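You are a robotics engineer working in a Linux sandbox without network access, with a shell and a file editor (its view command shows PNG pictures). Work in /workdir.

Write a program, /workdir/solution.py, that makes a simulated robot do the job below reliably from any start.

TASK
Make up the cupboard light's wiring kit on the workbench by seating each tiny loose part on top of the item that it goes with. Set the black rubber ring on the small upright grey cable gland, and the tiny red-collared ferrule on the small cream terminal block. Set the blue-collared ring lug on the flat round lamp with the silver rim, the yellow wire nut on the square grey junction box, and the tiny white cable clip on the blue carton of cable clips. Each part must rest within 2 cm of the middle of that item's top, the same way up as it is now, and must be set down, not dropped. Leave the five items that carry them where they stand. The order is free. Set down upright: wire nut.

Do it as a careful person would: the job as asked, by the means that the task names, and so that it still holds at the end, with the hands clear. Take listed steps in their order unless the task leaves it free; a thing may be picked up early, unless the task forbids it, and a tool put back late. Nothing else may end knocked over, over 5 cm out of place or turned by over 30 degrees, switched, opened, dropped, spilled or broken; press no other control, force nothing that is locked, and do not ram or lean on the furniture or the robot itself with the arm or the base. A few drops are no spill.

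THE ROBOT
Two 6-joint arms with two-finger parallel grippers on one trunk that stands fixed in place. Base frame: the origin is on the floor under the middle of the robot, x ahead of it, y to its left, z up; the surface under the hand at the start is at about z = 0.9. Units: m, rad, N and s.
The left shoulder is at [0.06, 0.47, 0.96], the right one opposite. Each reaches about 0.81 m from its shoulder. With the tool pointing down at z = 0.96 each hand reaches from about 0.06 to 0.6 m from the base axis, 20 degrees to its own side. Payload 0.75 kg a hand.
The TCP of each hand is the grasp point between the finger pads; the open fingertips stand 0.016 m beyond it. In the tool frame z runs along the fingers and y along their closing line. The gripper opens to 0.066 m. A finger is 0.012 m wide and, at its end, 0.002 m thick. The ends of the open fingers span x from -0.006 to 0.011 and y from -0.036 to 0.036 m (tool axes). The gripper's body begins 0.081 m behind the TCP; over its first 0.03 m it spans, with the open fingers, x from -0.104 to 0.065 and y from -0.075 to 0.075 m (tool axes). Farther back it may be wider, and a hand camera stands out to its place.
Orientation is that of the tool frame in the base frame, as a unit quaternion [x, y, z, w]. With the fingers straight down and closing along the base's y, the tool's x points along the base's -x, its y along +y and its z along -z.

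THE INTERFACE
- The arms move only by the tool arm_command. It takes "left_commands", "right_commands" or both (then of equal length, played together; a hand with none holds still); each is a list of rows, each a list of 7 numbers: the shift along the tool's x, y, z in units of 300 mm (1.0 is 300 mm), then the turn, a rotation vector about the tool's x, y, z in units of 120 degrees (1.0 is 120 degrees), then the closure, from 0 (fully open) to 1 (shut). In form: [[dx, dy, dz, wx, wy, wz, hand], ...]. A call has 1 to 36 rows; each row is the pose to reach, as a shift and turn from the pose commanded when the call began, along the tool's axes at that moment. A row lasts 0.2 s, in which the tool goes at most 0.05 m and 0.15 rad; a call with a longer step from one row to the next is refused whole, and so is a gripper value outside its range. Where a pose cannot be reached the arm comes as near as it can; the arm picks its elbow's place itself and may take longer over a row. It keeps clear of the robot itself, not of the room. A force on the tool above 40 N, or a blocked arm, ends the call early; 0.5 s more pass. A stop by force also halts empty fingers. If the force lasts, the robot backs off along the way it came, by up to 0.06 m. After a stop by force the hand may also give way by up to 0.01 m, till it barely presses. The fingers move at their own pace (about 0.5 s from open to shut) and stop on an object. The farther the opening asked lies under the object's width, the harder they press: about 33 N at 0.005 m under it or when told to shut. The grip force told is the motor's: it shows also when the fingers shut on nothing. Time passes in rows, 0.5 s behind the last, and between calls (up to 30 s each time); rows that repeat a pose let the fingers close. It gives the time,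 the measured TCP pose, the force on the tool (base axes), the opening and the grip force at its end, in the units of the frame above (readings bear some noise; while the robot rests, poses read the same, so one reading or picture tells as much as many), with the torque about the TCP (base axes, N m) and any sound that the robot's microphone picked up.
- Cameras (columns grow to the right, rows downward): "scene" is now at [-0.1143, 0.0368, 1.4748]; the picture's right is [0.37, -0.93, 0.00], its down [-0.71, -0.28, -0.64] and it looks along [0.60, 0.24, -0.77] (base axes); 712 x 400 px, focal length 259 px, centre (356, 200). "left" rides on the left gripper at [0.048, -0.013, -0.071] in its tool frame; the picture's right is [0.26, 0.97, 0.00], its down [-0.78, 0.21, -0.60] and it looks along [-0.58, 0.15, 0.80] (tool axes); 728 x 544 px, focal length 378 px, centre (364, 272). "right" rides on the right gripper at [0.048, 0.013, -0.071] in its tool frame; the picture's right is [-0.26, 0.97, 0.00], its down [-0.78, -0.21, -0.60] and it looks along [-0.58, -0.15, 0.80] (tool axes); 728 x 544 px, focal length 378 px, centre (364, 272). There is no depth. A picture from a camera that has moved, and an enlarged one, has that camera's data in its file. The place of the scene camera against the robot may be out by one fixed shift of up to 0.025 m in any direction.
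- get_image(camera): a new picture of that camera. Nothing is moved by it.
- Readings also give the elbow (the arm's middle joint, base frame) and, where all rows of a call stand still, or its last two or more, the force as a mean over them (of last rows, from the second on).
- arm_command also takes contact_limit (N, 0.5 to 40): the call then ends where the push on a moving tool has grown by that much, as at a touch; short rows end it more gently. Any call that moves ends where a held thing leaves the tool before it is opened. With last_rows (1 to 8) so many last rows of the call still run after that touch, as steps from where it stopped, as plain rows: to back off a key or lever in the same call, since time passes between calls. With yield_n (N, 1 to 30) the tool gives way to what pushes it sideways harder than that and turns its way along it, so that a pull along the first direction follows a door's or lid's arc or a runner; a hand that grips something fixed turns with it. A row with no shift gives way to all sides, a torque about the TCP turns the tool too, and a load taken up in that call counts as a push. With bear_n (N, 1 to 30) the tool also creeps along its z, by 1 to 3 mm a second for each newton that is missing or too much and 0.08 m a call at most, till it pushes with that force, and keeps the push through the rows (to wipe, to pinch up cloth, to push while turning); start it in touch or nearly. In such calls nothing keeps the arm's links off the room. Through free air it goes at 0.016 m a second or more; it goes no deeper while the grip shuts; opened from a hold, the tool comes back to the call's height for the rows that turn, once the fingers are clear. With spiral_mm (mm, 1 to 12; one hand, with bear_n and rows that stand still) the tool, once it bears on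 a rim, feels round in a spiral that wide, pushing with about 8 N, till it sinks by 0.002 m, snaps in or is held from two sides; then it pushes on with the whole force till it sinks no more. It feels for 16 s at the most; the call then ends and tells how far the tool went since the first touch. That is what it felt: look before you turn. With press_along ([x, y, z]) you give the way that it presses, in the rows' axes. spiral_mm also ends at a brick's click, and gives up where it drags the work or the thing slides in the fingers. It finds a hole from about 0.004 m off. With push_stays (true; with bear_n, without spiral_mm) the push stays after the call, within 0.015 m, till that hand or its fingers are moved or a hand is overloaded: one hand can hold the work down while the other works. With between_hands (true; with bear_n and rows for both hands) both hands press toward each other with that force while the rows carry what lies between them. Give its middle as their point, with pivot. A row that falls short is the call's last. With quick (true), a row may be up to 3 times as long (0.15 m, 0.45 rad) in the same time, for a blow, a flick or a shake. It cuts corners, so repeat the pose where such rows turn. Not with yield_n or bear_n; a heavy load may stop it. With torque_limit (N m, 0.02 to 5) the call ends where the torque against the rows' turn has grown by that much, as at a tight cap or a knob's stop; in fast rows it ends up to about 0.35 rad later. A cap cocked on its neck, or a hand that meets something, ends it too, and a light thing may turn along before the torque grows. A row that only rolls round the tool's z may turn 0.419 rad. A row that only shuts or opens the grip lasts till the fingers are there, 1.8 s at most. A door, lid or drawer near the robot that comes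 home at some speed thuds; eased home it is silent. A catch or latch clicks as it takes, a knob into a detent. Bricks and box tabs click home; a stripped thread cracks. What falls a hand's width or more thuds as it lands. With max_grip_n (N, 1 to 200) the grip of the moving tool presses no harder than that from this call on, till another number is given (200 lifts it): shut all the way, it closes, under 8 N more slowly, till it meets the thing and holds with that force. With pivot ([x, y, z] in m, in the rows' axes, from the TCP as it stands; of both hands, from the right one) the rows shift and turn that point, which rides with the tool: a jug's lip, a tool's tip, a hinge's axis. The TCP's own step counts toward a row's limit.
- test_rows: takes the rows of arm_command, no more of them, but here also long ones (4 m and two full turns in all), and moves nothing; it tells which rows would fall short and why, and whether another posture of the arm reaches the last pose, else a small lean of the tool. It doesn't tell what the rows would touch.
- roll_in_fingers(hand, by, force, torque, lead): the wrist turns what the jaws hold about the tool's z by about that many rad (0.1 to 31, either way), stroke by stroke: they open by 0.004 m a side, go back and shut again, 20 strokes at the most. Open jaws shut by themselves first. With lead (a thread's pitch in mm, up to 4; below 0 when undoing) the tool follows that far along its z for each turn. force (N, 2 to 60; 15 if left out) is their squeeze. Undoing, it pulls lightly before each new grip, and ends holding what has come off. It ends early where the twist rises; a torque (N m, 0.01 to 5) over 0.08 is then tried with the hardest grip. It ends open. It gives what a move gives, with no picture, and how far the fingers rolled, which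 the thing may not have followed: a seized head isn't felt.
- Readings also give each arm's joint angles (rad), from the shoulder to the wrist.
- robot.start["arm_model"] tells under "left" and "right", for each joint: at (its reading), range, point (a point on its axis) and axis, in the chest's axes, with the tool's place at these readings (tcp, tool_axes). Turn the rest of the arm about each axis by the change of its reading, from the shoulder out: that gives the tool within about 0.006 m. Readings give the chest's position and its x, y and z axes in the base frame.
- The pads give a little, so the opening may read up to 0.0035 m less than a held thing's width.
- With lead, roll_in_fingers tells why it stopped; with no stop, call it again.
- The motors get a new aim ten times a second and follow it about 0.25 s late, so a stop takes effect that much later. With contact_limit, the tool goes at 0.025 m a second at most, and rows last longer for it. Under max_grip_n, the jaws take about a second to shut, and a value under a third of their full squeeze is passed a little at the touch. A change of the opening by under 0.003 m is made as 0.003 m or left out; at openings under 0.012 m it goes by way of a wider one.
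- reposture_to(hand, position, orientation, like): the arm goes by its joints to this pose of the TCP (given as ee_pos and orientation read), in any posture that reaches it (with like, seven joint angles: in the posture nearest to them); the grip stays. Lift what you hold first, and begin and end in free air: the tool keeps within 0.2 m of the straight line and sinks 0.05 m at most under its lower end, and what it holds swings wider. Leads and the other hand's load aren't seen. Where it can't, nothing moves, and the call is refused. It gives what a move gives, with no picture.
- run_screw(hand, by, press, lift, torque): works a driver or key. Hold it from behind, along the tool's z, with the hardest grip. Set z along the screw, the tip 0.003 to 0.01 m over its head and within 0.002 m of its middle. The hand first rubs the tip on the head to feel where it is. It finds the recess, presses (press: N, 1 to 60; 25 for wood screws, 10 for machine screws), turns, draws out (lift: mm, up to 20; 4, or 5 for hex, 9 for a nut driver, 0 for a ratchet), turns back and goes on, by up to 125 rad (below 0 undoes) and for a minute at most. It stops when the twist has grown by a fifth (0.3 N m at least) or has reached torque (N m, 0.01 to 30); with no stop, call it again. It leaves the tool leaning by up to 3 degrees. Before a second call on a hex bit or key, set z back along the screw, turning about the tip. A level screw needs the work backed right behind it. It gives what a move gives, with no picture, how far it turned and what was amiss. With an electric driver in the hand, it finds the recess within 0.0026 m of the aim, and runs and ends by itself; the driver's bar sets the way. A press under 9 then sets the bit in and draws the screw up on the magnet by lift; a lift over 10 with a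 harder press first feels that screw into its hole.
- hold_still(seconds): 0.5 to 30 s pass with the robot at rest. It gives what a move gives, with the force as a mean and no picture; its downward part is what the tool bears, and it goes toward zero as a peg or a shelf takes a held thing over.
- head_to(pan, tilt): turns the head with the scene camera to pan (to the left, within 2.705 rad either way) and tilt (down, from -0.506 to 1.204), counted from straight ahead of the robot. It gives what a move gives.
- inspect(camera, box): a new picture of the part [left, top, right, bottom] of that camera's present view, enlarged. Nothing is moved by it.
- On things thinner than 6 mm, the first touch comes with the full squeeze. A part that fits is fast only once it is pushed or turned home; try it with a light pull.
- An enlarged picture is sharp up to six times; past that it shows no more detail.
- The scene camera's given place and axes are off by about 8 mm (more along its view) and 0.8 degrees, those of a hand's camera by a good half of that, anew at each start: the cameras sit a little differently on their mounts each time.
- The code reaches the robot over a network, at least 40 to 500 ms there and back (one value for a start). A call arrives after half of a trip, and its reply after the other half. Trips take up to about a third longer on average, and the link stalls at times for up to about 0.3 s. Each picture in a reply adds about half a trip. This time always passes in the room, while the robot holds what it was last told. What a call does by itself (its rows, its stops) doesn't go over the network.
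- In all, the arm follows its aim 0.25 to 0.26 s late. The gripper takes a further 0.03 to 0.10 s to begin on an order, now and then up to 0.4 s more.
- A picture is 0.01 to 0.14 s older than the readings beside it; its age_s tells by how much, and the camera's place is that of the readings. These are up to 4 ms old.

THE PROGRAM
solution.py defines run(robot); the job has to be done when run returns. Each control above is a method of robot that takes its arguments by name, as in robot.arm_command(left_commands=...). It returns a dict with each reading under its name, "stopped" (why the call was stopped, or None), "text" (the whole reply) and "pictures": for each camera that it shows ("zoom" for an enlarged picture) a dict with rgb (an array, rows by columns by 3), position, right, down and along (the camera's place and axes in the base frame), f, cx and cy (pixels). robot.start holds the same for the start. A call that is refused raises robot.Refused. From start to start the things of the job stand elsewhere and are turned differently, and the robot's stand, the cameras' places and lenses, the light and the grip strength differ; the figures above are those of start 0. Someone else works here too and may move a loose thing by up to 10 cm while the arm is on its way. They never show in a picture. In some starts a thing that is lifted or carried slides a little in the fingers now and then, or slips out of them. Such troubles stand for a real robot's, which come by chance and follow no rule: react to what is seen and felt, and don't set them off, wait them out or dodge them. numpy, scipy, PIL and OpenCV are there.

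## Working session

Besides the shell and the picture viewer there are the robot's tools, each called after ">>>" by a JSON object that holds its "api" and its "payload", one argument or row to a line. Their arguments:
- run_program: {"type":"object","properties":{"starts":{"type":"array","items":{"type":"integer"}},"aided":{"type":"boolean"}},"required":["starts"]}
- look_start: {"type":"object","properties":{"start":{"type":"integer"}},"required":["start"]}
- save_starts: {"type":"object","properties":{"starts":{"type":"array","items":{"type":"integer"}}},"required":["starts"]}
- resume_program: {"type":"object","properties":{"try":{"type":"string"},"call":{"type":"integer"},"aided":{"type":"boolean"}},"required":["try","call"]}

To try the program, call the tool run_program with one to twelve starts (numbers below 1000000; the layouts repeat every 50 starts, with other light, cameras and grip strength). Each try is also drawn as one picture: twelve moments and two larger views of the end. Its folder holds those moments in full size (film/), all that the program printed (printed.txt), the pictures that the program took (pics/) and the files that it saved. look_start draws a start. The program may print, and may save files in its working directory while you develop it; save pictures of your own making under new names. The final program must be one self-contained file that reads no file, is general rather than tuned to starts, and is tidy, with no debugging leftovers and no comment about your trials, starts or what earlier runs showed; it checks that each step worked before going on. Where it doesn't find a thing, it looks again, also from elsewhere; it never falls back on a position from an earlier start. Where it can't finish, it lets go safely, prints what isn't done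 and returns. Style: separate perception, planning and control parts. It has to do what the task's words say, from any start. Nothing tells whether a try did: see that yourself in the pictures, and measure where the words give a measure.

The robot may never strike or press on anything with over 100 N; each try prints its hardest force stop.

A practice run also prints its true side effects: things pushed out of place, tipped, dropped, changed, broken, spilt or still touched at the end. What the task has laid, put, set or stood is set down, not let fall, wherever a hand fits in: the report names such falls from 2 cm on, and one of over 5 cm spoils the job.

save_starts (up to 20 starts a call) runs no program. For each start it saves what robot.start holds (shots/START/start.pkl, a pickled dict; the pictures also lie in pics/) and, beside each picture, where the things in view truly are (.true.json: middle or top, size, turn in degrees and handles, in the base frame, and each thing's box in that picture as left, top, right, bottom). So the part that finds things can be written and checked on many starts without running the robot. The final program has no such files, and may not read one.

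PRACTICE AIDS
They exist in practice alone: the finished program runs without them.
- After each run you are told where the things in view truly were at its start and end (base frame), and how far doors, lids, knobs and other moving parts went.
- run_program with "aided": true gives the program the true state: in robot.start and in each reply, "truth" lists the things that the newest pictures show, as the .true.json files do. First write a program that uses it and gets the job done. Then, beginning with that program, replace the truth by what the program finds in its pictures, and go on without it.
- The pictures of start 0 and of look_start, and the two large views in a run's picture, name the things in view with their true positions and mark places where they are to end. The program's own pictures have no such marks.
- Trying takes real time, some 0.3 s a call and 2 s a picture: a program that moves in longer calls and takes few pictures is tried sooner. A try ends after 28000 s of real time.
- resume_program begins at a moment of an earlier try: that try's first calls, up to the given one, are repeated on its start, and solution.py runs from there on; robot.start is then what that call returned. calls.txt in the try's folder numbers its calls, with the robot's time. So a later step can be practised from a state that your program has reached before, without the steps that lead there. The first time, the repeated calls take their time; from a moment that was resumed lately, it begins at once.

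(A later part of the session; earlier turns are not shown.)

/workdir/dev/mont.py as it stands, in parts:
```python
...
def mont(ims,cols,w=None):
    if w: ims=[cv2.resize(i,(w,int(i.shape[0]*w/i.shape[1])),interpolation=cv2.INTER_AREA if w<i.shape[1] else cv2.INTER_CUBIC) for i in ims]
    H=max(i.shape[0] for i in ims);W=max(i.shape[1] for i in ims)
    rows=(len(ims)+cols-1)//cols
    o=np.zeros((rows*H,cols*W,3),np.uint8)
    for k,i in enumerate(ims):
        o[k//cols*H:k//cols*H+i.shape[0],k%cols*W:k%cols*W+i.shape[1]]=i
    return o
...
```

```bash
cd /workdir && ls && ls dev runs && cat dev/base.py
```

```text
dev
pics
runs
shots
solution.py
start0
dev:
a1.py
a2.py
ba.py
ba2.py
base.py
layouts.py
mont.py
mount.py

runs:
002_start5
003_start5
004_start5
005_start5
006_start0
006_start1
006_start10
006_start11
006_start12
006_start2
006_start3
006_start4
006_start6
006_start7
006_start8
006_start9
import numpy as np, cv2, pickle, os, sys, time
from scipy.spatial.transform import Rotation as Ro
np.set_printoptions(precision=4,suppress=True,linewidth=200)
DOWN=np.diag([-1.,1,-1])
def Rz(a): return Ro.from_rotvec([0,0,a]).as_matrix()
LOG=[]
class Arm:
    def __init__(s,robot,hand):
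        s.robot,s.hand=robot,hand; s.take(robot.start); s.cp,s.cR=s.p.copy(),s.R.copy(); s.grip=0.
    def take(s,r):
        s.r=r; s.p=np.array(r[s.hand+'_ee_pos']); s.R=Ro.from_quat(r[s.hand+'_orientation']).as_matrix()
    def go(s,p,R=None,grip=None,step=0.04,hold=0,tag='',**kw):
        R=s.cR if R is None else R
        g=s.grip if grip is None else grip
        d=s.cR.T@(np.array(p)-s.cp); w=Ro.from_matrix(s.cR.T@R).as_rotvec()
        n=max(1,int(np.ceil(np.linalg.norm(d)/step)),int(np.ceil(np.linalg.norm(w)/0.12)))
        rows=[list(d*k/n/0.3)+list(w*k/n/np.radians(120))+[g] for k in range(1,n+1)]
        rows+= [rows[-1]]*hold
        r=s.robot.arm_command(**{s.hand+'_commands':[[float(x) for x in row] for row in rows]},**kw)
        s.cp,s.cR,s.grip=np.array(p,float),R,g; s.take(r)
        print(tag,s.hand,'cmd',s.cp,'err mm',(s.p-s.cp)*1e3,'rot deg',np.degrees(Ro.from_matrix(s.R@s.cR.T).as_rotvec()),'F',r[s.hand+'_contact_force'],'op',r[s.hand+'_opening'],r['stopped'],list(r.get('pictures',{})),'t',r['t'])
        LOG.append(dict(kind='move',tag=tag,hand=s.hand,cp=s.cp,cR=s.cR,r=r))
        return r
    def pic(s,tag='',box=None):
        r=s.robot.get_image(camera=s.hand) if box is None else s.robot.inspect(camera=s.hand,box=box)
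        LOG.append(dict(kind='pic',tag=tag,hand=s.hand,r=r,last=s.r,box=box))
        return r
def dump():
    pickle.dump(LOG,open('log.pkl','wb'))
class Kin:
    def __init__(s,start,hand):
        m=start['arm_model'][hand]; s.idx=[0,1,3,4,5,6]
        s.q0=np.array(m['at'])[s.idx]; s.pt=np.array(m['point'])[s.idx]; s.ax=np.array(m['axis'])[s.idx]
        s.ax/=np.linalg.norm(s.ax,axis=1)[:,None]
        s.tcp=np.array(m['tcp']); s.R0=Ro.from_matrix(np.array(m['tool_axes']).T).as_matrix()
        s.cp=np.array([0,0,0.96]); s.rng=np.array(m['range'])[s.idx]
    def fk(s,q,jac=False):
        R=np.eye(3); t=s.cp.copy(); A=[];P=[]
        for a,p,d in zip(s.ax,s.pt,q-s.q0):
            A.append(R@a);P.append(R@p+t)
            Q=cv2.Rodrigues(a*d)[0]; t=t+R@(p-Q@p); R=R@Q
        p=R@s.tcp+t; R=R@s.R0
        if not jac: return p,R
        A=np.array(A);P=np.array(P)
        return p,R,np.vstack([np.cross(A,p-P).T,A.T])
    def ik(s,p,R,q):
        q=np.array(q,float)
        for i in range(30):
            a,B,J=s.fk(q,True); e=np.r_[p-a,cv2.Rodrigues(R@B.T)[0].ravel()]
            d=np.linalg.solve(J.T@J+1e-7*np.eye(6),J.T@e); d*=min(1,0.4/max(1e-9,abs(d).max())); q+=d
            if abs(d).max()<1e-7: break
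        return q
class JArm(Arm):
    def __init__(s,robot,hand):
        s.k=Kin(robot.start,hand); super().__init__(robot,hand); s.qc=s.q.copy()
    def take(s,r):
        super().take(r); q=np.array(r[s.hand+'_joint angles'])[s.k.idx]
        _,R=s.k.fk(q); R=Ro.from_matrix([R,s.R]).mean().as_matrix()
        s.q=s.k.ik(s.p,R,q)
    def goq(s,q,grip=None,n=1,hold=0,tag='',quiet=False,**kw):
        g=s.grip if grip is None else grip
        p1,R1=s.k.fk(q)
        n=max(n,int(np.ceil(np.linalg.norm(p1-s.cp)/0.035)),int(np.ceil(abs(q-s.qc).max()/0.09)))
        rows=[]
        for i in range(1,n+1):
            p,R=s.k.fk(s.qc+(q-s.qc)*i/n)
            rows.append([float(x) for x in list(s.cR.T@(p-s.cp)/0.3)+list(Ro.from_matrix(s.cR.T@R).as_rotvec()/np.radians(120))+[g]])
        rows+=[rows[-1]]*hold
        r=s.robot.arm_command(**{s.hand+'_commands':rows},**kw)
        q0=s.q; s.cp,s.cR,s.qc,s.grip=p1,R1,q.copy(),g; s.take(r)
        if not quiet: print(tag,'lag',np.round((s.qc-s.q)*1e3,1),'dq',np.round((s.q-q0)*1e3,1),'p',s.p,r[s.hand+'_contact_force'],r['stopped'],r['t'])
        LOG.append(dict(kind='move',tag=tag,hand=s.hand,cp=s.cp,cR=s.cR,qc=s.qc,q=s.q,r=r))
        return r
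    def repo(s,p,R):
        r=s.robot.reposture_to(hand=s.hand,position=[float(x) for x in p],orientation=[float(x) for x in Ro.from_matrix(R).as_quat()],like=list(s.r[s.hand+'_joint angles']))
        s.take(r); s.cp,s.cR=np.array(p,float),R; s.qc=s.k.ik(s.cp,R,s.q)
        print('repo lag',np.round((s.qc-s.q)*1e3,1),s.p,r['stopped'],r['t'])
    def still(s,t):
        r=s.robot.hold_still(seconds=t); q0=s.q; s.take(r)
        print('still lag',np.round((s.qc-s.q)*1e3,1),'dq',np.round((s.q-q0)*1e3,1),'p',s.p,r[s.hand+'_contact_force'],r['t'])
def Ry(a): return Ro.from_rotvec([0,a,0]).as_matrix()
SH={'left':np.array([0.06,0.47]),'right':np.array([0.06,-0.47])}
def orient(hand,p,yaw=0.,lean=0.):
    d=np.array(p[:2])-SH[hand]; az=np.arctan2(d[1],d[0])
    return Rz(az)@Ry(-lean)@Rz(yaw)@DOWN
class CArm(JArm):
    def __init__(s,robot,hand):
        super().__init__(robot,hand)
        s.mid=np.array([0,-15,-2,0,0,0])*1e-3; s.half=np.array([3.5,20,9,5,5,4])*1e-3
        s.repo(s.p+[0,0,0.01],s.R)
    def step(s,qt,grip=None,tag='',quiet=True,n=1):
        d=qt-s.q; sg=np.where(abs(d)>0.002,np.sign(d),0)
        q0=s.q.copy()
        qc=np.where(sg!=0,qt+s.mid+sg*s.half,s.qc)
        s.goq(qc,grip=grip,tag=tag,quiet=quiet,n=n)
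        mv=(s.q-q0)*sg
        lag=s.qc-s.q; e=lag-(s.mid+sg*s.half)
        big=abs(d)>0.15
        s.mid+=np.where(sg!=0,np.where(big,0.8,0.4)*e,0)
        s.half+=np.where((sg!=0)&~big,0.2*e*sg,0); s.half=np.maximum(s.half,0.002)
        LOG[-1].update(qt=qt,q0=q0)
    def to(s,p,R,tol=0.001,tries=6,grip=None,tag=''):
        qt=s.k.ik(np.array(p),R,s.q); a,_=s.k.fk(qt)
        if np.linalg.norm(a-p)>1e-4 or qt[2]<0.15 or (qt<s.k.rng[:,0]).any() or (qt>s.k.rng[:,1]).any(): print(tag,'unreachable',qt); return False
        es=[]
        while abs(qt-s.q).max()>2.5: s.step((qt+s.q)/2,grip)
        for i in range(tries):
            s.step(qt,grip,tag); e=s.p-p; es.append(np.round(e*1e3,1).tolist())
            if np.linalg.norm(e)<tol: break
        print(tag,es,'mid',np.round(s.mid*1e3),'half',np.round(s.half*1e3))
        return True
    def look(s,name=None,tag='',zoom=None):
        r=s.pic(tag)
        if name:
            b=[t['box'] for t in r['truth'] if t['name']==name and 'box' in t]
            if b:
                b=np.array(b[0],float); c=(b[:2]+b[2:])/2; w=max(121.4,(b[2]-b[0])*1.25,(b[3]-b[1])*1.25*728/544); w=min(w,700); h=w*544/728
                c=np.clip(c,[w/2,h/2],[728-w/2,544-h/2])
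                s.pic(tag+':'+name,[int(c[0]-w/2),int(c[1]-h/2),int(c[0]+w/2),int(c[1]+h/2)])
```

```bash
cd /workdir && diff <(cat dev/base.py) solution.py | head -150; cat dev/mont.py
```

```text
119a120,164
> def scene(robot,tag,y=None):
>     if y is None: r=robot.get_image(camera='scene'); scene.c=r['pictures']['scene']; box=None
>     else:
>         c=scene.c; P=np.array([[x,y+d,z] for x,z in((0.21,0.9),(0.6,0.95)) for d in(-0.2,0.2)])
>         v=(P-c['position'])@np.array([c['right'],c['down'],c['along']]).T; u=c['f']*v[:,:2]/v[:,2:]+[356,200]
>         box=[int(x) for x in np.r_[np.maximum(u.min(0),0),np.minimum(u.max(0),[712,400])]]
>         r=robot.inspect(camera='scene',box=box)
>     LOG.append(dict(kind='pic',tag=tag,hand='scene',r=r,box=box))
> def run(robot):
>     import builtins
>     global print
>     print=lambda *a,**k:None
>     LOG.append(dict(kind='start',r=robot.start))
>     rng=np.random.default_rng(int(abs(robot.start['left_ee_pos'][0])*1e4))
>     L,Rr=CArm(robot,'left'),CArm(robot,'right')
>     park={'left':[0.33,0.62,1.12],'right':[0.33,-0.62,1.12]}
>     for a in (L,Rr):
>         a.to(park[a.hand],orient(a.hand,park[a.hand]),tol=0.01)
>     robot.head_to(pan=0.,tilt=0.8); scene(robot,'s')
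>     T={t['name']:t for t in LOG[-1]['r']['truth']+robot.start['truth']}
>     for y in (0.3,0,-0.3): scene(robot,'tile',y)
>     for arm,names in ((L,['cable clip box','six millimetre cable clip','cable gland','grommet','three way terminal strip','wire ferrule']),(Rr,['cupboard downlight','ring lug','wire nut','surface junction box'])):
>         s=1 if arm is L else -1
>         for p,yaw,g in (([0.36,0.25*s,1.1],0,0),([0.36,0.15*s,1.1],-1.2*s,0.7),([0.42,0.2*s,1.07],2.4*s,0)):
>             arm.to(p,orient(arm.hand,p,yaw,0.1),tol=0.01,grip=g); arm.pic('high')
>         for n in names:
>             if n not in T: continue
>             c=np.array(T[n]['centre']); top=T[n]['foot_top_z'][1]; big=max(T[n]['size'])>0.05
>             near=min(np.linalg.norm(c[:2]-T[k]['centre'][:2]) for k in ('cable clip box','surface junction box'))<0.13
>             yaw=rng.uniform(-1.3,1.3) if rng.random()<0.7 else rng.choice([-1,1])*rng.uniform(2,2.9)
>             for k,z in enumerate((max(1.02,top+0.09),max(top+0.055,0.995 if near else 0.965))):
>                 for lean in (0,8,16,24,30):
>                     R=orient(arm.hand,c,yaw,np.radians(lean))
>                     d=R[:,2]; p=np.array([c[0],c[1],top])+d*(z-top)/d[2]
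>                     q=arm.k.ik(p,R,np.r_[arm.q[0],0.3,1.2,0,1.5,arm.q[5]*0+(yaw if arm is L else -yaw)*0])
>                     if np.linalg.norm(arm.k.fk(q)[0]-p)<1e-4 and q[2]>0.45: break
>                 else: continue
>                 if k==0: arm.to([0.5*(p[0]+arm.p[0])-0.03,0.5*(p[1]+arm.p[1])+0.03*s,1.05],orient(arm.hand,c,0,0.3),tol=0.03,grip=0 if rng.random()<0.4 else 0.55)
>                 if arm.to(p,R,tol=0.003,tries=2,tag=f'{n} {yaw}'):
>                     if k==0: arm.pic(f'mid:{n}')
>                     else: arm.pic(f'low:{n}',None if big else [182,60,546,332])
>             arm.to(arm.p-0.04*arm.R[:,2],arm.R,tol=0.02)
>         arm.to([0.36,0.3*s,1.08],orient(arm.hand,[0.36,0.3*s]),tol=0.02)
>         arm.to(park[arm.hand],orient(arm.hand,park[arm.hand]),tol=0.01,grip=0)
>     dump()
import sys,cv2,numpy as np
def mont(ims,cols,w=None):
    if w: ims=[cv2.resize(i,(w,int(i.shape[0]*w/i.shape[1])),interpolation=cv2.INTER_AREA if w<i.shape[1] else cv2.INTER_CUBIC) for i in ims]
    H=max(i.shape[0] for i in ims);W=max(i.shape[1] for i in ims)
    rows=(len(ims)+cols-1)//cols
    o=np.zeros((rows*H,cols*W,3),np.uint8)
    for k,i in enumerate(ims):
        o[k//cols*H:k//cols*H+i.shape[0],k%cols*W:k%cols*W+i.shape[1]]=i
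    return o
if __name__=='__main__':
    out,cols,w=sys.argv[1],int(sys.argv[2]),int(sys.argv[3])
    cv2.imwrite(out,mont([cv2.imread(f) for f in sys.argv[4:]],cols,w or None))
```

View /workdir/start0/pics/000_scene.png

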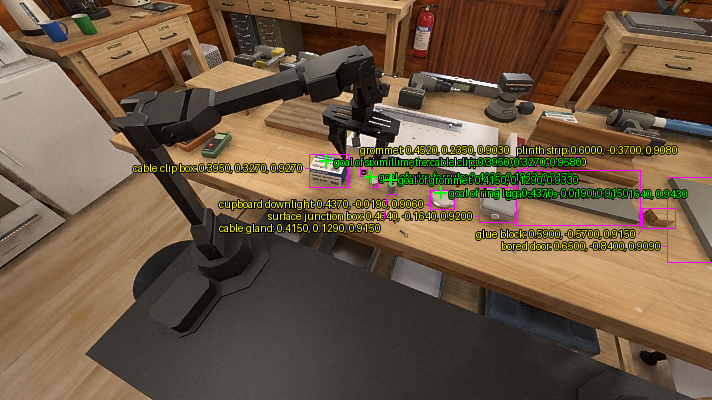

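```bash
cd /workdir && cat > dev/data.py <<'E'
import pickle,glob,numpy as np,cv2,sys
sys.path.insert(0,'/workdir/dev')
from mont import mont
np.set_printoptions(precision=4,suppress=True,linewidth=200)
SHORT={'grommet':'ring','cable gland':'gland','wire ferrule':'ferrule','three way terminal strip':'block','ring lug':'lug','cupboard downlight':'lamp','wire nut':'nut','surface junction box':'box','six millimetre cable clip':'clip','cable clip box':'carton'}
STARTS=[0,1,2,4,6,7,8,9,10,12]
def load(s,run='006'):
    return pickle.load(open(f'/workdir/runs/{run}_start{s}/log.pkl','rb'))
def pic(e):
    return list(e['r']['pictures'].values())[0]
def truth(r):
    return {SHORT[t['name']]:t for t in r.get('truth',[]) if t['name'] in SHORT}
def bgr(a): return np.ascontiguousarray(a[...,::-1])
E
python - <<'E'
import sys; sys.path.insert(0,'dev')
from data import *
L=load(1)
print(L[0]['r'].keys())
for e in L:
    if e['kind']=='pic': p=pic(e); print(e['tag'],e['hand'],p['rgb'].shape,round(p['f']),p['cx'],p['cy'],list(truth(e['r'])))
print(L[0]['r']['truth'])
ims=[]
for s in (1,2,4):
    L=load(s)
    ims+=[bgr(pic(e)['rgb']) for e in L if e['kind']=='pic' and e['tag']=='tile']
cv2.imwrite('pics/m.png',mont(ims,3))
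E
grep -n -i "stop\|force" runs/006_start8/calls.txt | head; head -5 runs/006_start8/calls.txt
```

```text
dict_keys(['stopped', 'text', 't', 'left_ee_pos', 'left_orientation', 'left_contact_force', 'left_ft_torque', 'left_opening', 'left_finger_force', 'left_joint angles', 'left_elbow', 'right_ee_pos', 'right_orientation', 'right_contact_force', 'right_ft_torque', 'right_opening', 'right_finger_force', 'right_joint angles', 'right_elbow', 'chest position', 'chest axes', 'head pan, tilt', 'truth', 'pictures', 'arm_model'])
s scene (400, 712, 3) 249 356.0 200.0 ['nut', 'box', 'lug', 'lamp', 'block', 'ring', 'gland', 'clip', 'carton']
tile scene (400, 712, 3) 913 768.8 139.4 ['nut', 'box', 'lug', 'lamp', 'ferrule', 'block', 'ring', 'gland', 'clip', 'carton']
tile scene (400, 712, 3) 913 357.8 139.4 ['nut', 'box', 'lug', 'lamp', 'ferrule', 'block', 'ring', 'gland', 'clip', 'carton']
tile scene (400, 712, 3) 913 -55.0 139.4 ['nut', 'box', 'lug', 'lamp', 'block', 'ring', 'gland', 'clip', 'carton']
high left (544, 728, 3) 378 364.0 272.0 ['nut', 'box', 'lug', 'lamp', 'ferrule', 'block', 'ring', 'gland', 'carton']
high left (544, 728, 3) 378 364.0 272.0 ['nut', 'box', 'lug', 'lamp', 'ferrule', 'block', 'ring', 'gland', 'carton']
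high left (544, 728, 3) 378 364.0 272.0 ['nut', 'box', 'lug', 'lamp', 'ferrule', 'block', 'ring', 'gland', 'carton']
mid:cable clip box left (544, 728, 3) 378 364.0 272.0 ['nut', 'box', 'lug', 'lamp', 'block', 'ring', 'gland', 'carton']
low:cable clip box left (544, 728, 3) 378 364.0 272.0 ['nut', 'box', 'lug', 'lamp', 'block', 'ring', 'gland', 'carton']
mid:six millimetre cable clip left (544, 728, 3) 378 364.0 272.0 ['nut', 'box', 'lug', 'lamp', 'block', 'ring', 'gland', 'clip', 'carton']
low:six millimetre cable clip left (544, 728, 3) 757 364.0 424.0 ['nut', 'box', 'lug', 'lamp', 'block', 'ring', 'gland', 'clip', 'carton']
mid:cable gland left (544, 728, 3) 378 364.0 272.0 ['nut', 'box', 'lug', 'lamp', 'ferrule', 'block', 'ring', 'gland', 'clip', 'carton']
low:cable gland left (544, 728, 3) 757 364.0 424.0 ['nut', 'box', 'lug', 'lamp', 'ferrule', 'block', 'ring', 'gland', 'carton']
mid:grommet left (544, 728, 3) 378 364.0 272.0 ['nut', 'box', 'lug', 'lamp', 'ferrule', 'block', 'ring', 'gland', 'carton']
low:grommet left (544, 728, 3) 757 364.0 424.0 ['nut', 'box', 'lug', 'lamp', 'block', 'ring', 'gland', 'carton']
mid:three way terminal strip left (544, 728, 3) 378 364.0 272.0 ['nut', 'box', 'lug', 'lamp', 'ferrule', 'block', 'ring', 'gland', 'clip', 'carton']
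low:three way terminal strip left (544, 728, 3) 757 364.0 424.0 ['nut', 'box', 'lug', 'lamp', 'ferrule', 'block', 'ring', 'gland', 'clip', 'carton']
high right (544, 728, 3) 378 364.0 272.0 ['box', 'lug', 'lamp', 'ferrule', 'block', 'ring', 'gland', 'clip', 'carton']
high right (544, 728, 3) 378 364.0 272.0 ['nut', 'box', 'lug', 'lamp', 'ferrule', 'block', 'ring', 'gland', 'clip', 'carton']
high right (544, 728, 3) 378 364.0 272.0 ['nut', 'box', 'lug', 'lamp', 'ferrule', 'block', 'ring', 'gland', 'clip', 'carton']
mid:cupboard downlight right (544, 728, 3) 378 364.0 272.0 ['nut', 'box', 'lamp', 'ferrule', 'block', 'ring', 'gland', 'clip', 'carton']
low:cupboard downlight right (544, 728, 3) 378 364.0 272.0 ['nut', 'box', 'lamp', 'ferrule', 'block', 'ring', 'gland', 'clip', 'carton']
mid:ring lug right (544, 728, 3) 378 364.0 272.0 ['nut', 'box', 'lug', 'lamp', 'ferrule', 'block', 'ring', 'gland', 'clip', 'carton']
low:ring lug right (544, 728, 3) 757 364.0 424.0 ['nut', 'box', 'lug', 'lamp', 'ferrule', 'block', 'ring', 'gland', 'clip', 'carton']
mid:wire nut right (544, 728, 3) 378 364.0 272.0 ['nut', 'box', 'lug', 'lamp', 'ferrule', 'block', 'ring', 'gland', 'clip', 'carton']
low:wire nut right (544, 728, 3) 757 364.0 424.0 ['nut', 'box', 'lug', 'lamp', 'ferrule', 'block', 'ring', 'gland', 'clip', 'carton']
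mid:surface junction box right (544, 728, 3) 378 364.0 272.0 ['nut', 'box', 'lamp', 'ferrule', 'block', 'ring', 'gland', 'clip', 'carton']
low:surface junction box right (544, 728, 3) 378 364.0 272.0 ['nut', 'box', 'lamp', 'ferrule', 'block', 'ring', 'gland', 'clip', 'carton']
[{'name': 'wire nut', 'centre': [0.353, -0.036, 0.911], 'size': [0.013, 0.013, 0.022], 'yaw': -71.0, 'tilt': 0, 'foot_top_z': [0.9, 0.922]}, {'name': 'surface junction box', 'centre': [0.478, -0.27, 0.92], 'size': [0.08, 0.08, 0.04], 'yaw': 113.0, 'tilt': 0, 'foot_top_z': [0.9, 0.94]}, {'name': 'ring lug', 'centre': [0.343, -0.136, 0.903], 'size': [0.026, 0.011, 0.006], 'yaw': -12.0, 'tilt': 0, 'foot_top_z': [0.9, 0.906]}, {'name': 'cupboard downlight', 'centre': [0.457, -0.028, 0.906], 'size': [0.068, 0.068, 0.012], 'yaw': -100.0, 'tilt': 0, 'foot_top_z': [0.9, 0.912]}, {'name': 'three way terminal strip', 'centre': [0.368, 0.057, 0.907], 'size': [0.03, 0.018, 0.014], 'yaw': 142.0, 'tilt': 0, 'foot_top_z': [0.9, 0.914]}, {'name': 'grommet', 'centre': [0.273, 0.03, 0.903], 'size': [0.022, 0.021, 0.007], 'yaw': 29.0, 'tilt': 0, 'foot_top_z': [0.9, 0.907]}, {'name': 'cable gland', 'centre': [0.437, 0.144, 0.915], 'size': [0.029, 0.028, 0.03], 'yaw': 173.0, 'tilt': 0, 'foot_top_z': [0.9, 0.93]}, {'name': 'six millimetre cable clip', 'centre': [0.293, 0.285, 0.904], 'size': [0.014, 0.008, 0.008], 'yaw': 164.0, 'tilt': 0, 'foot_top_z': [0.9, 0.908]}, {'name': 'cable clip box', 'centre': [0.444, 0.37, 0.927], 'size': [0.1, 0.065, 0.055], 'yaw': 79.0, 'tilt': 0, 'foot_top_z': [0.9, 0.955]}, {'name': 'front panel dowel', 'centre': [0.584, 0.272, 0.931], 'moves': 'slides', 'axis': [0.0, 0.0, -1.0], 'now': 0.0, 'shut_open': [0.0, 0.01]}, {'name': 'hinge plate screw', 'centre': [0.637, -0.131, 0.928], 'moves':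 'turns', 'axis': [0.0, 0.0, -1.0], 'pivot': [0.637, -0.131, 0.92], 'now': 0.0, 'shut_open': [0.0, 1080.0]}, {'name': 'hinge plate screw thread', 'centre': [0.637, -0.131, 0.923], 'moves': 'slides', 'axis': [0.0, 0.0, -1.0], 'now': 0.0, 'shut_open': [0.0, 0.009]}, {'name': 'middle panel dowel', 'centre': [0.664, 0.274, 0.931], 'moves': 'slides', 'axis': [0.0, 0.0, -1.0], 'now': 0.0, 'shut_open': [0.0, 0.01]}, {'name': 'misplaced screw', 'centre': [0.669, 0.079, 0.917], 'moves': 'turns', 'axis': [0.0, 0.0, -1.0], 'pivot': [0.669, 0.079, 0.909], 'now': 1080.0, 'shut_open': [0.0, 1080.0]}]
1 0.9 s reposture_to
2 1.8 s reposture_to
3 6.0 s arm_command
4 10.3 s arm_command
5 11.6 s head_to
```

View /workdir/pics/m.png

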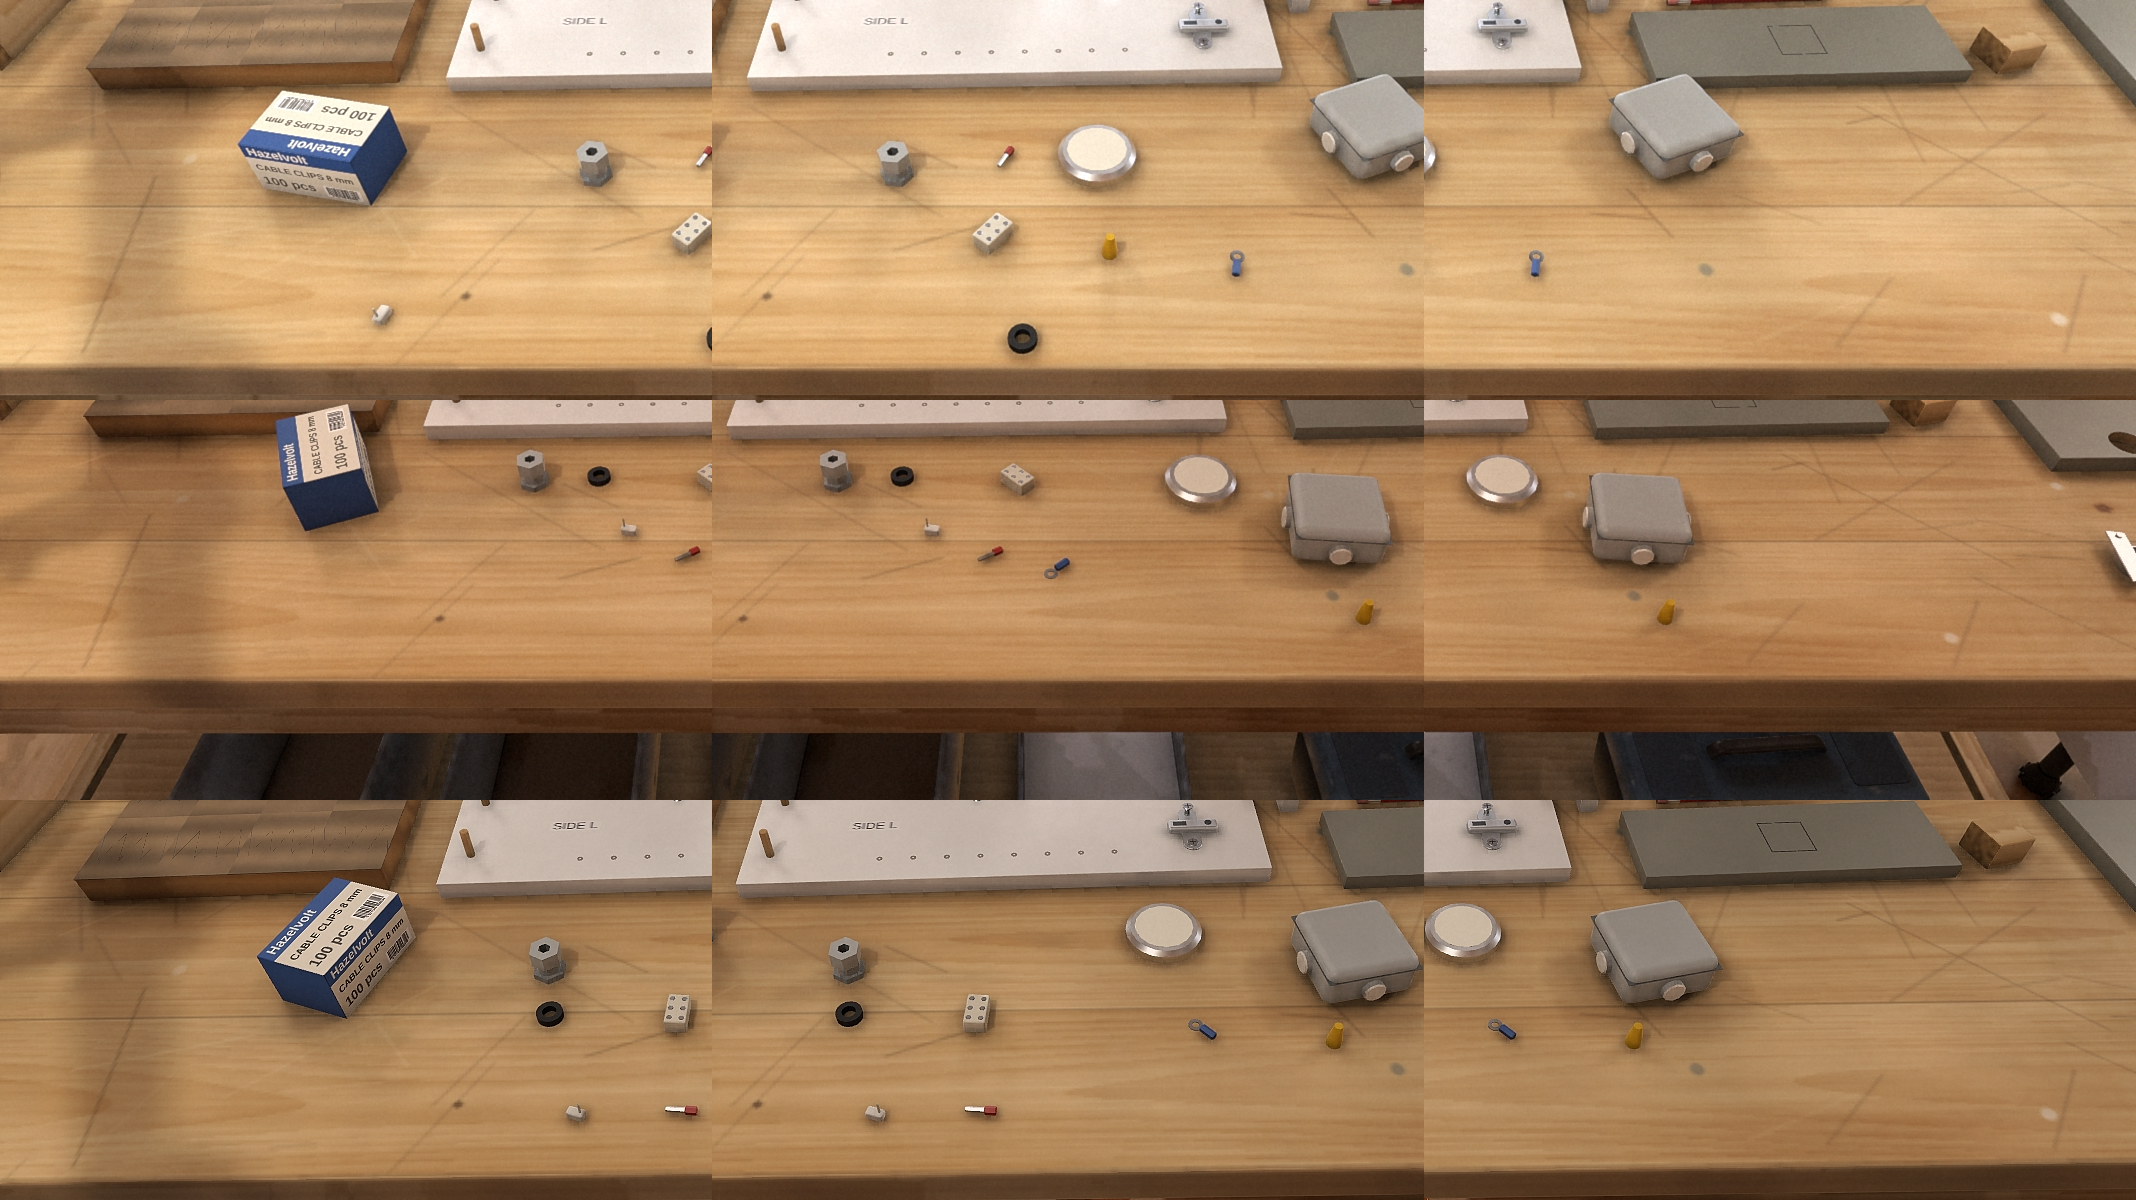

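```bash
cd /workdir && python - <<'E'
import sys; sys.path.insert(0,'dev')
from data import *
ims=[]
for s in (1,7):
    L=load(s)
    ims+=[bgr(pic(e)['rgb']) for e in L if e['kind']=='pic' and e['tag'].startswith('low')]
cv2.imwrite('pics/m.png',mont(ims,5,400))
E
```

```text
(no output)
```

View /workdir/pics/m.png

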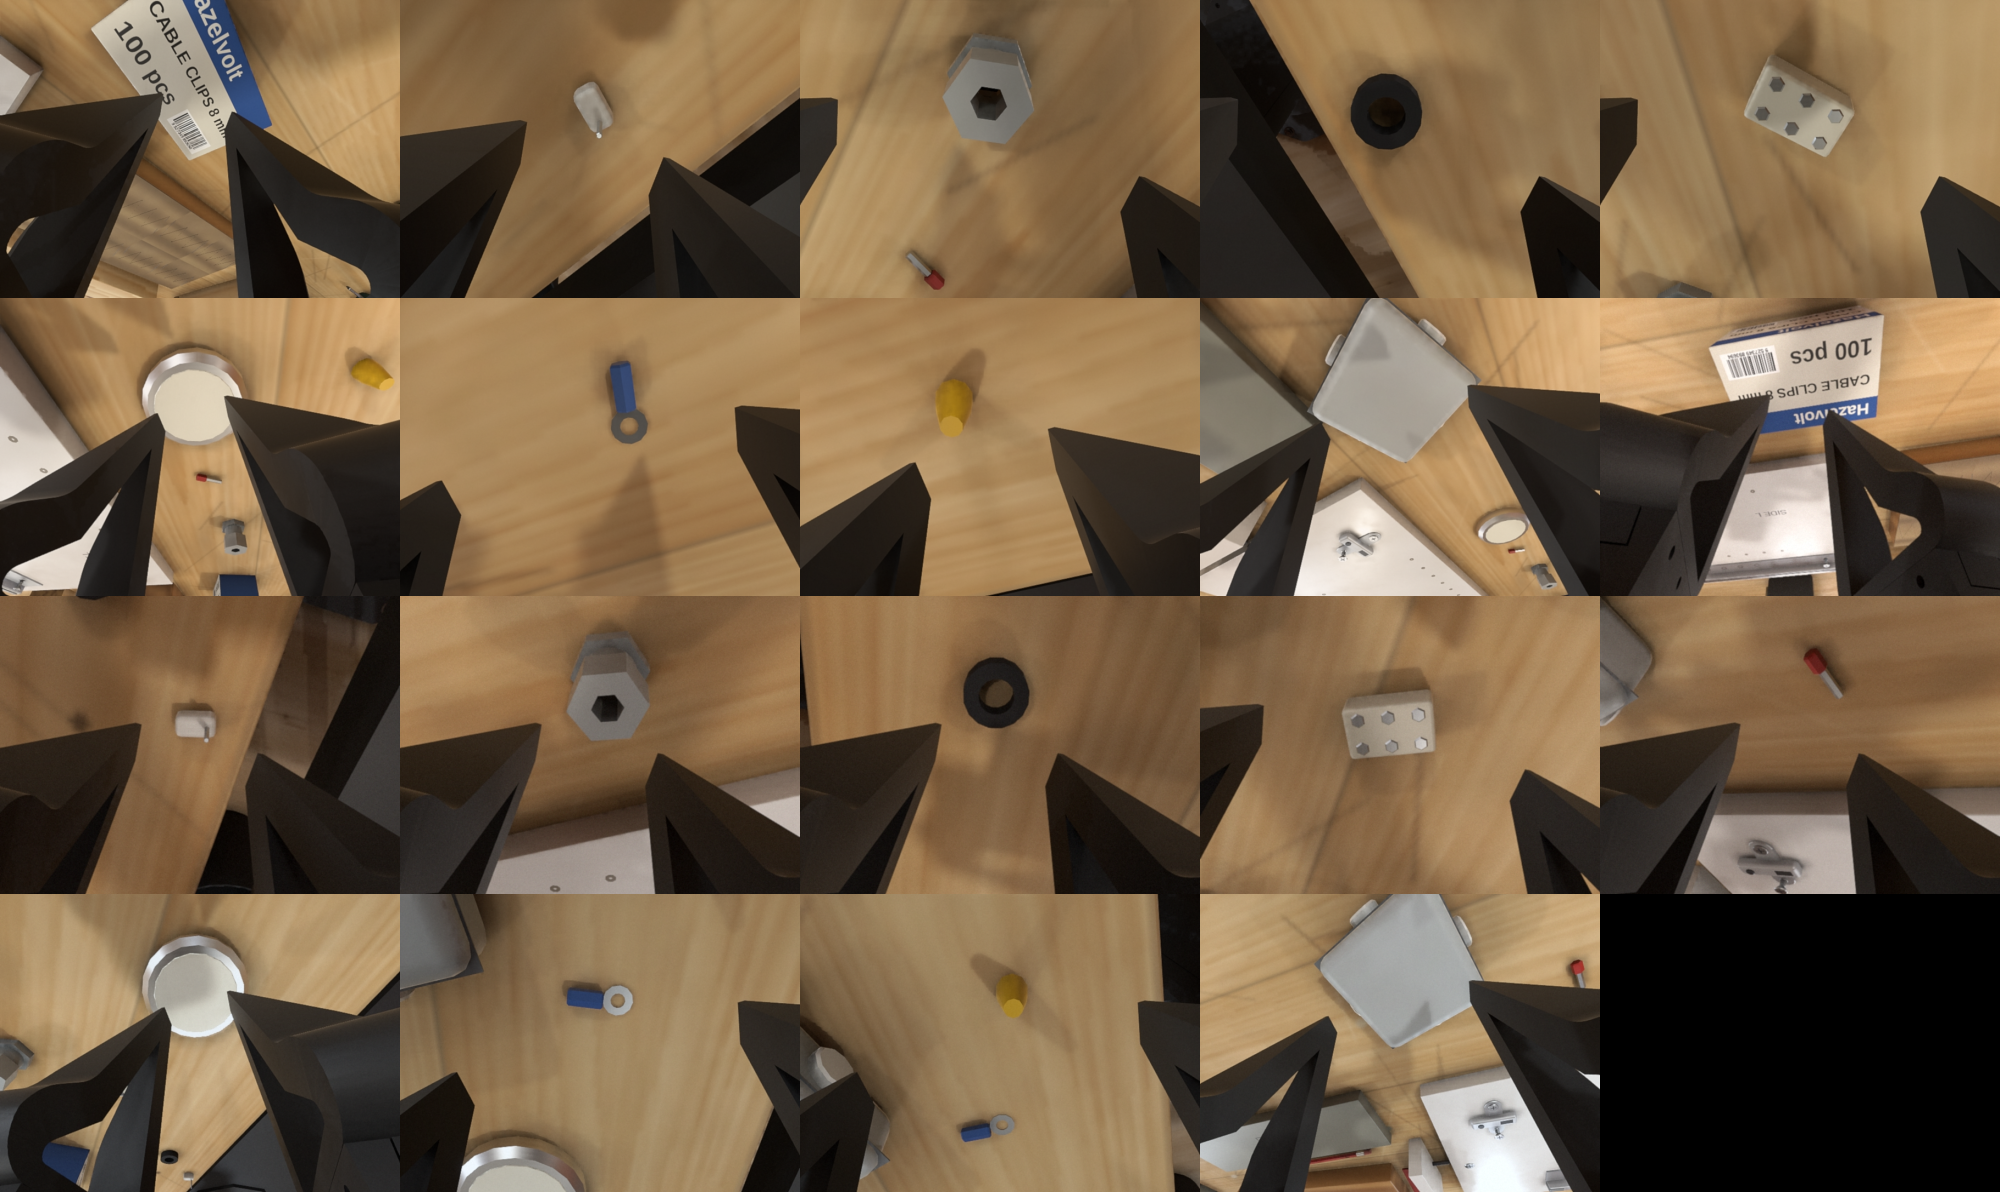

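```bash
cd /workdir && mkdir -p src && python - <<'E'
import sys; sys.path.insert(0,'dev')
from data import *
ims=[]
for s in STARTS:
    L=load(s); out=[]
    for e in L:
        if e['kind']!='pic': continue
        if e['tag'] in('high','tile') :
            rgb=pic(e)['rgb']; g=cv2.GaussianBlur(np.log(rgb.astype(np.float32)+8),(0,0),0.8)
            a=g[...,0]-g[...,1]; b=g[...,1]-g[...,2]; l=g.mean(2)
            w=(a>0.08)&(b>0.2)&(l>4)
            out.append((e['hand'],np.median(a[w]),np.median(b[w]),np.median(l[w]),w.mean()))
    print(s,' | '.join('%s %.2f %.2f %.2f'%(o[0][0],*o[1:4]) for o in out[1::3]))
for s in (1,2,7,9):
    L=load(s)
    for e in [e for e in L if e['kind']=='pic' and e['tag']=='tile'][1:2]:
        rgb=pic(e)['rgb']; g=cv2.GaussianBlur(np.log(rgb.astype(np.float32)+8),(0,0),0.8)
        a=g[...,0]-g[...,1]; b=g[...,1]-g[...,2]; l=g.mean(2)
        w=(a>0.08)&(b>0.2)&(l>4)
        a-=np.median(a[w]); b-=np.median(b[w])
        f=np.clip(128-(a+b)*160,0,255).astype(np.uint8)
        ims+=[bgr(rgb)[:330,100:],cv2.cvtColor(f,cv2.COLOR_GRAY2BGR)[:330,100:]]
cv2.imwrite('pics/m.png',mont(ims,2))
E
```

```text
0 s 0.24 0.38 4.83 | l 0.29 0.44 4.91 | r 0.19 0.34 5.00
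1 s 0.22 0.36 5.13 | l 0.21 0.37 5.02 | r 0.22 0.36 5.08
2 s 0.29 0.40 4.89 | l 0.23 0.35 5.00 | r 0.19 0.33 5.10
4 s 0.26 0.39 4.88 | l 0.21 0.36 5.00 | r 0.15 0.30 5.12
6 s 0.24 0.37 4.90 | l 0.24 0.35 4.96 | r 0.19 0.32 5.19
7 s 0.23 0.35 4.98 | l 0.24 0.36 4.94 | r 0.18 0.31 4.94
8 s 0.15 0.32 4.83 | l 0.23 0.34 4.90 | r 0.24 0.35 5.01
9 s 0.20 0.34 5.01 | l 0.18 0.33 5.13 | r 0.18 0.32 5.22
10 s 0.20 0.35 4.86 | l 0.18 0.34 5.02 | r 0.21 0.33 5.25
12 s 0.21 0.35 4.89 | l 0.22 0.34 5.09 | r 0.21 0.34 5.01
```

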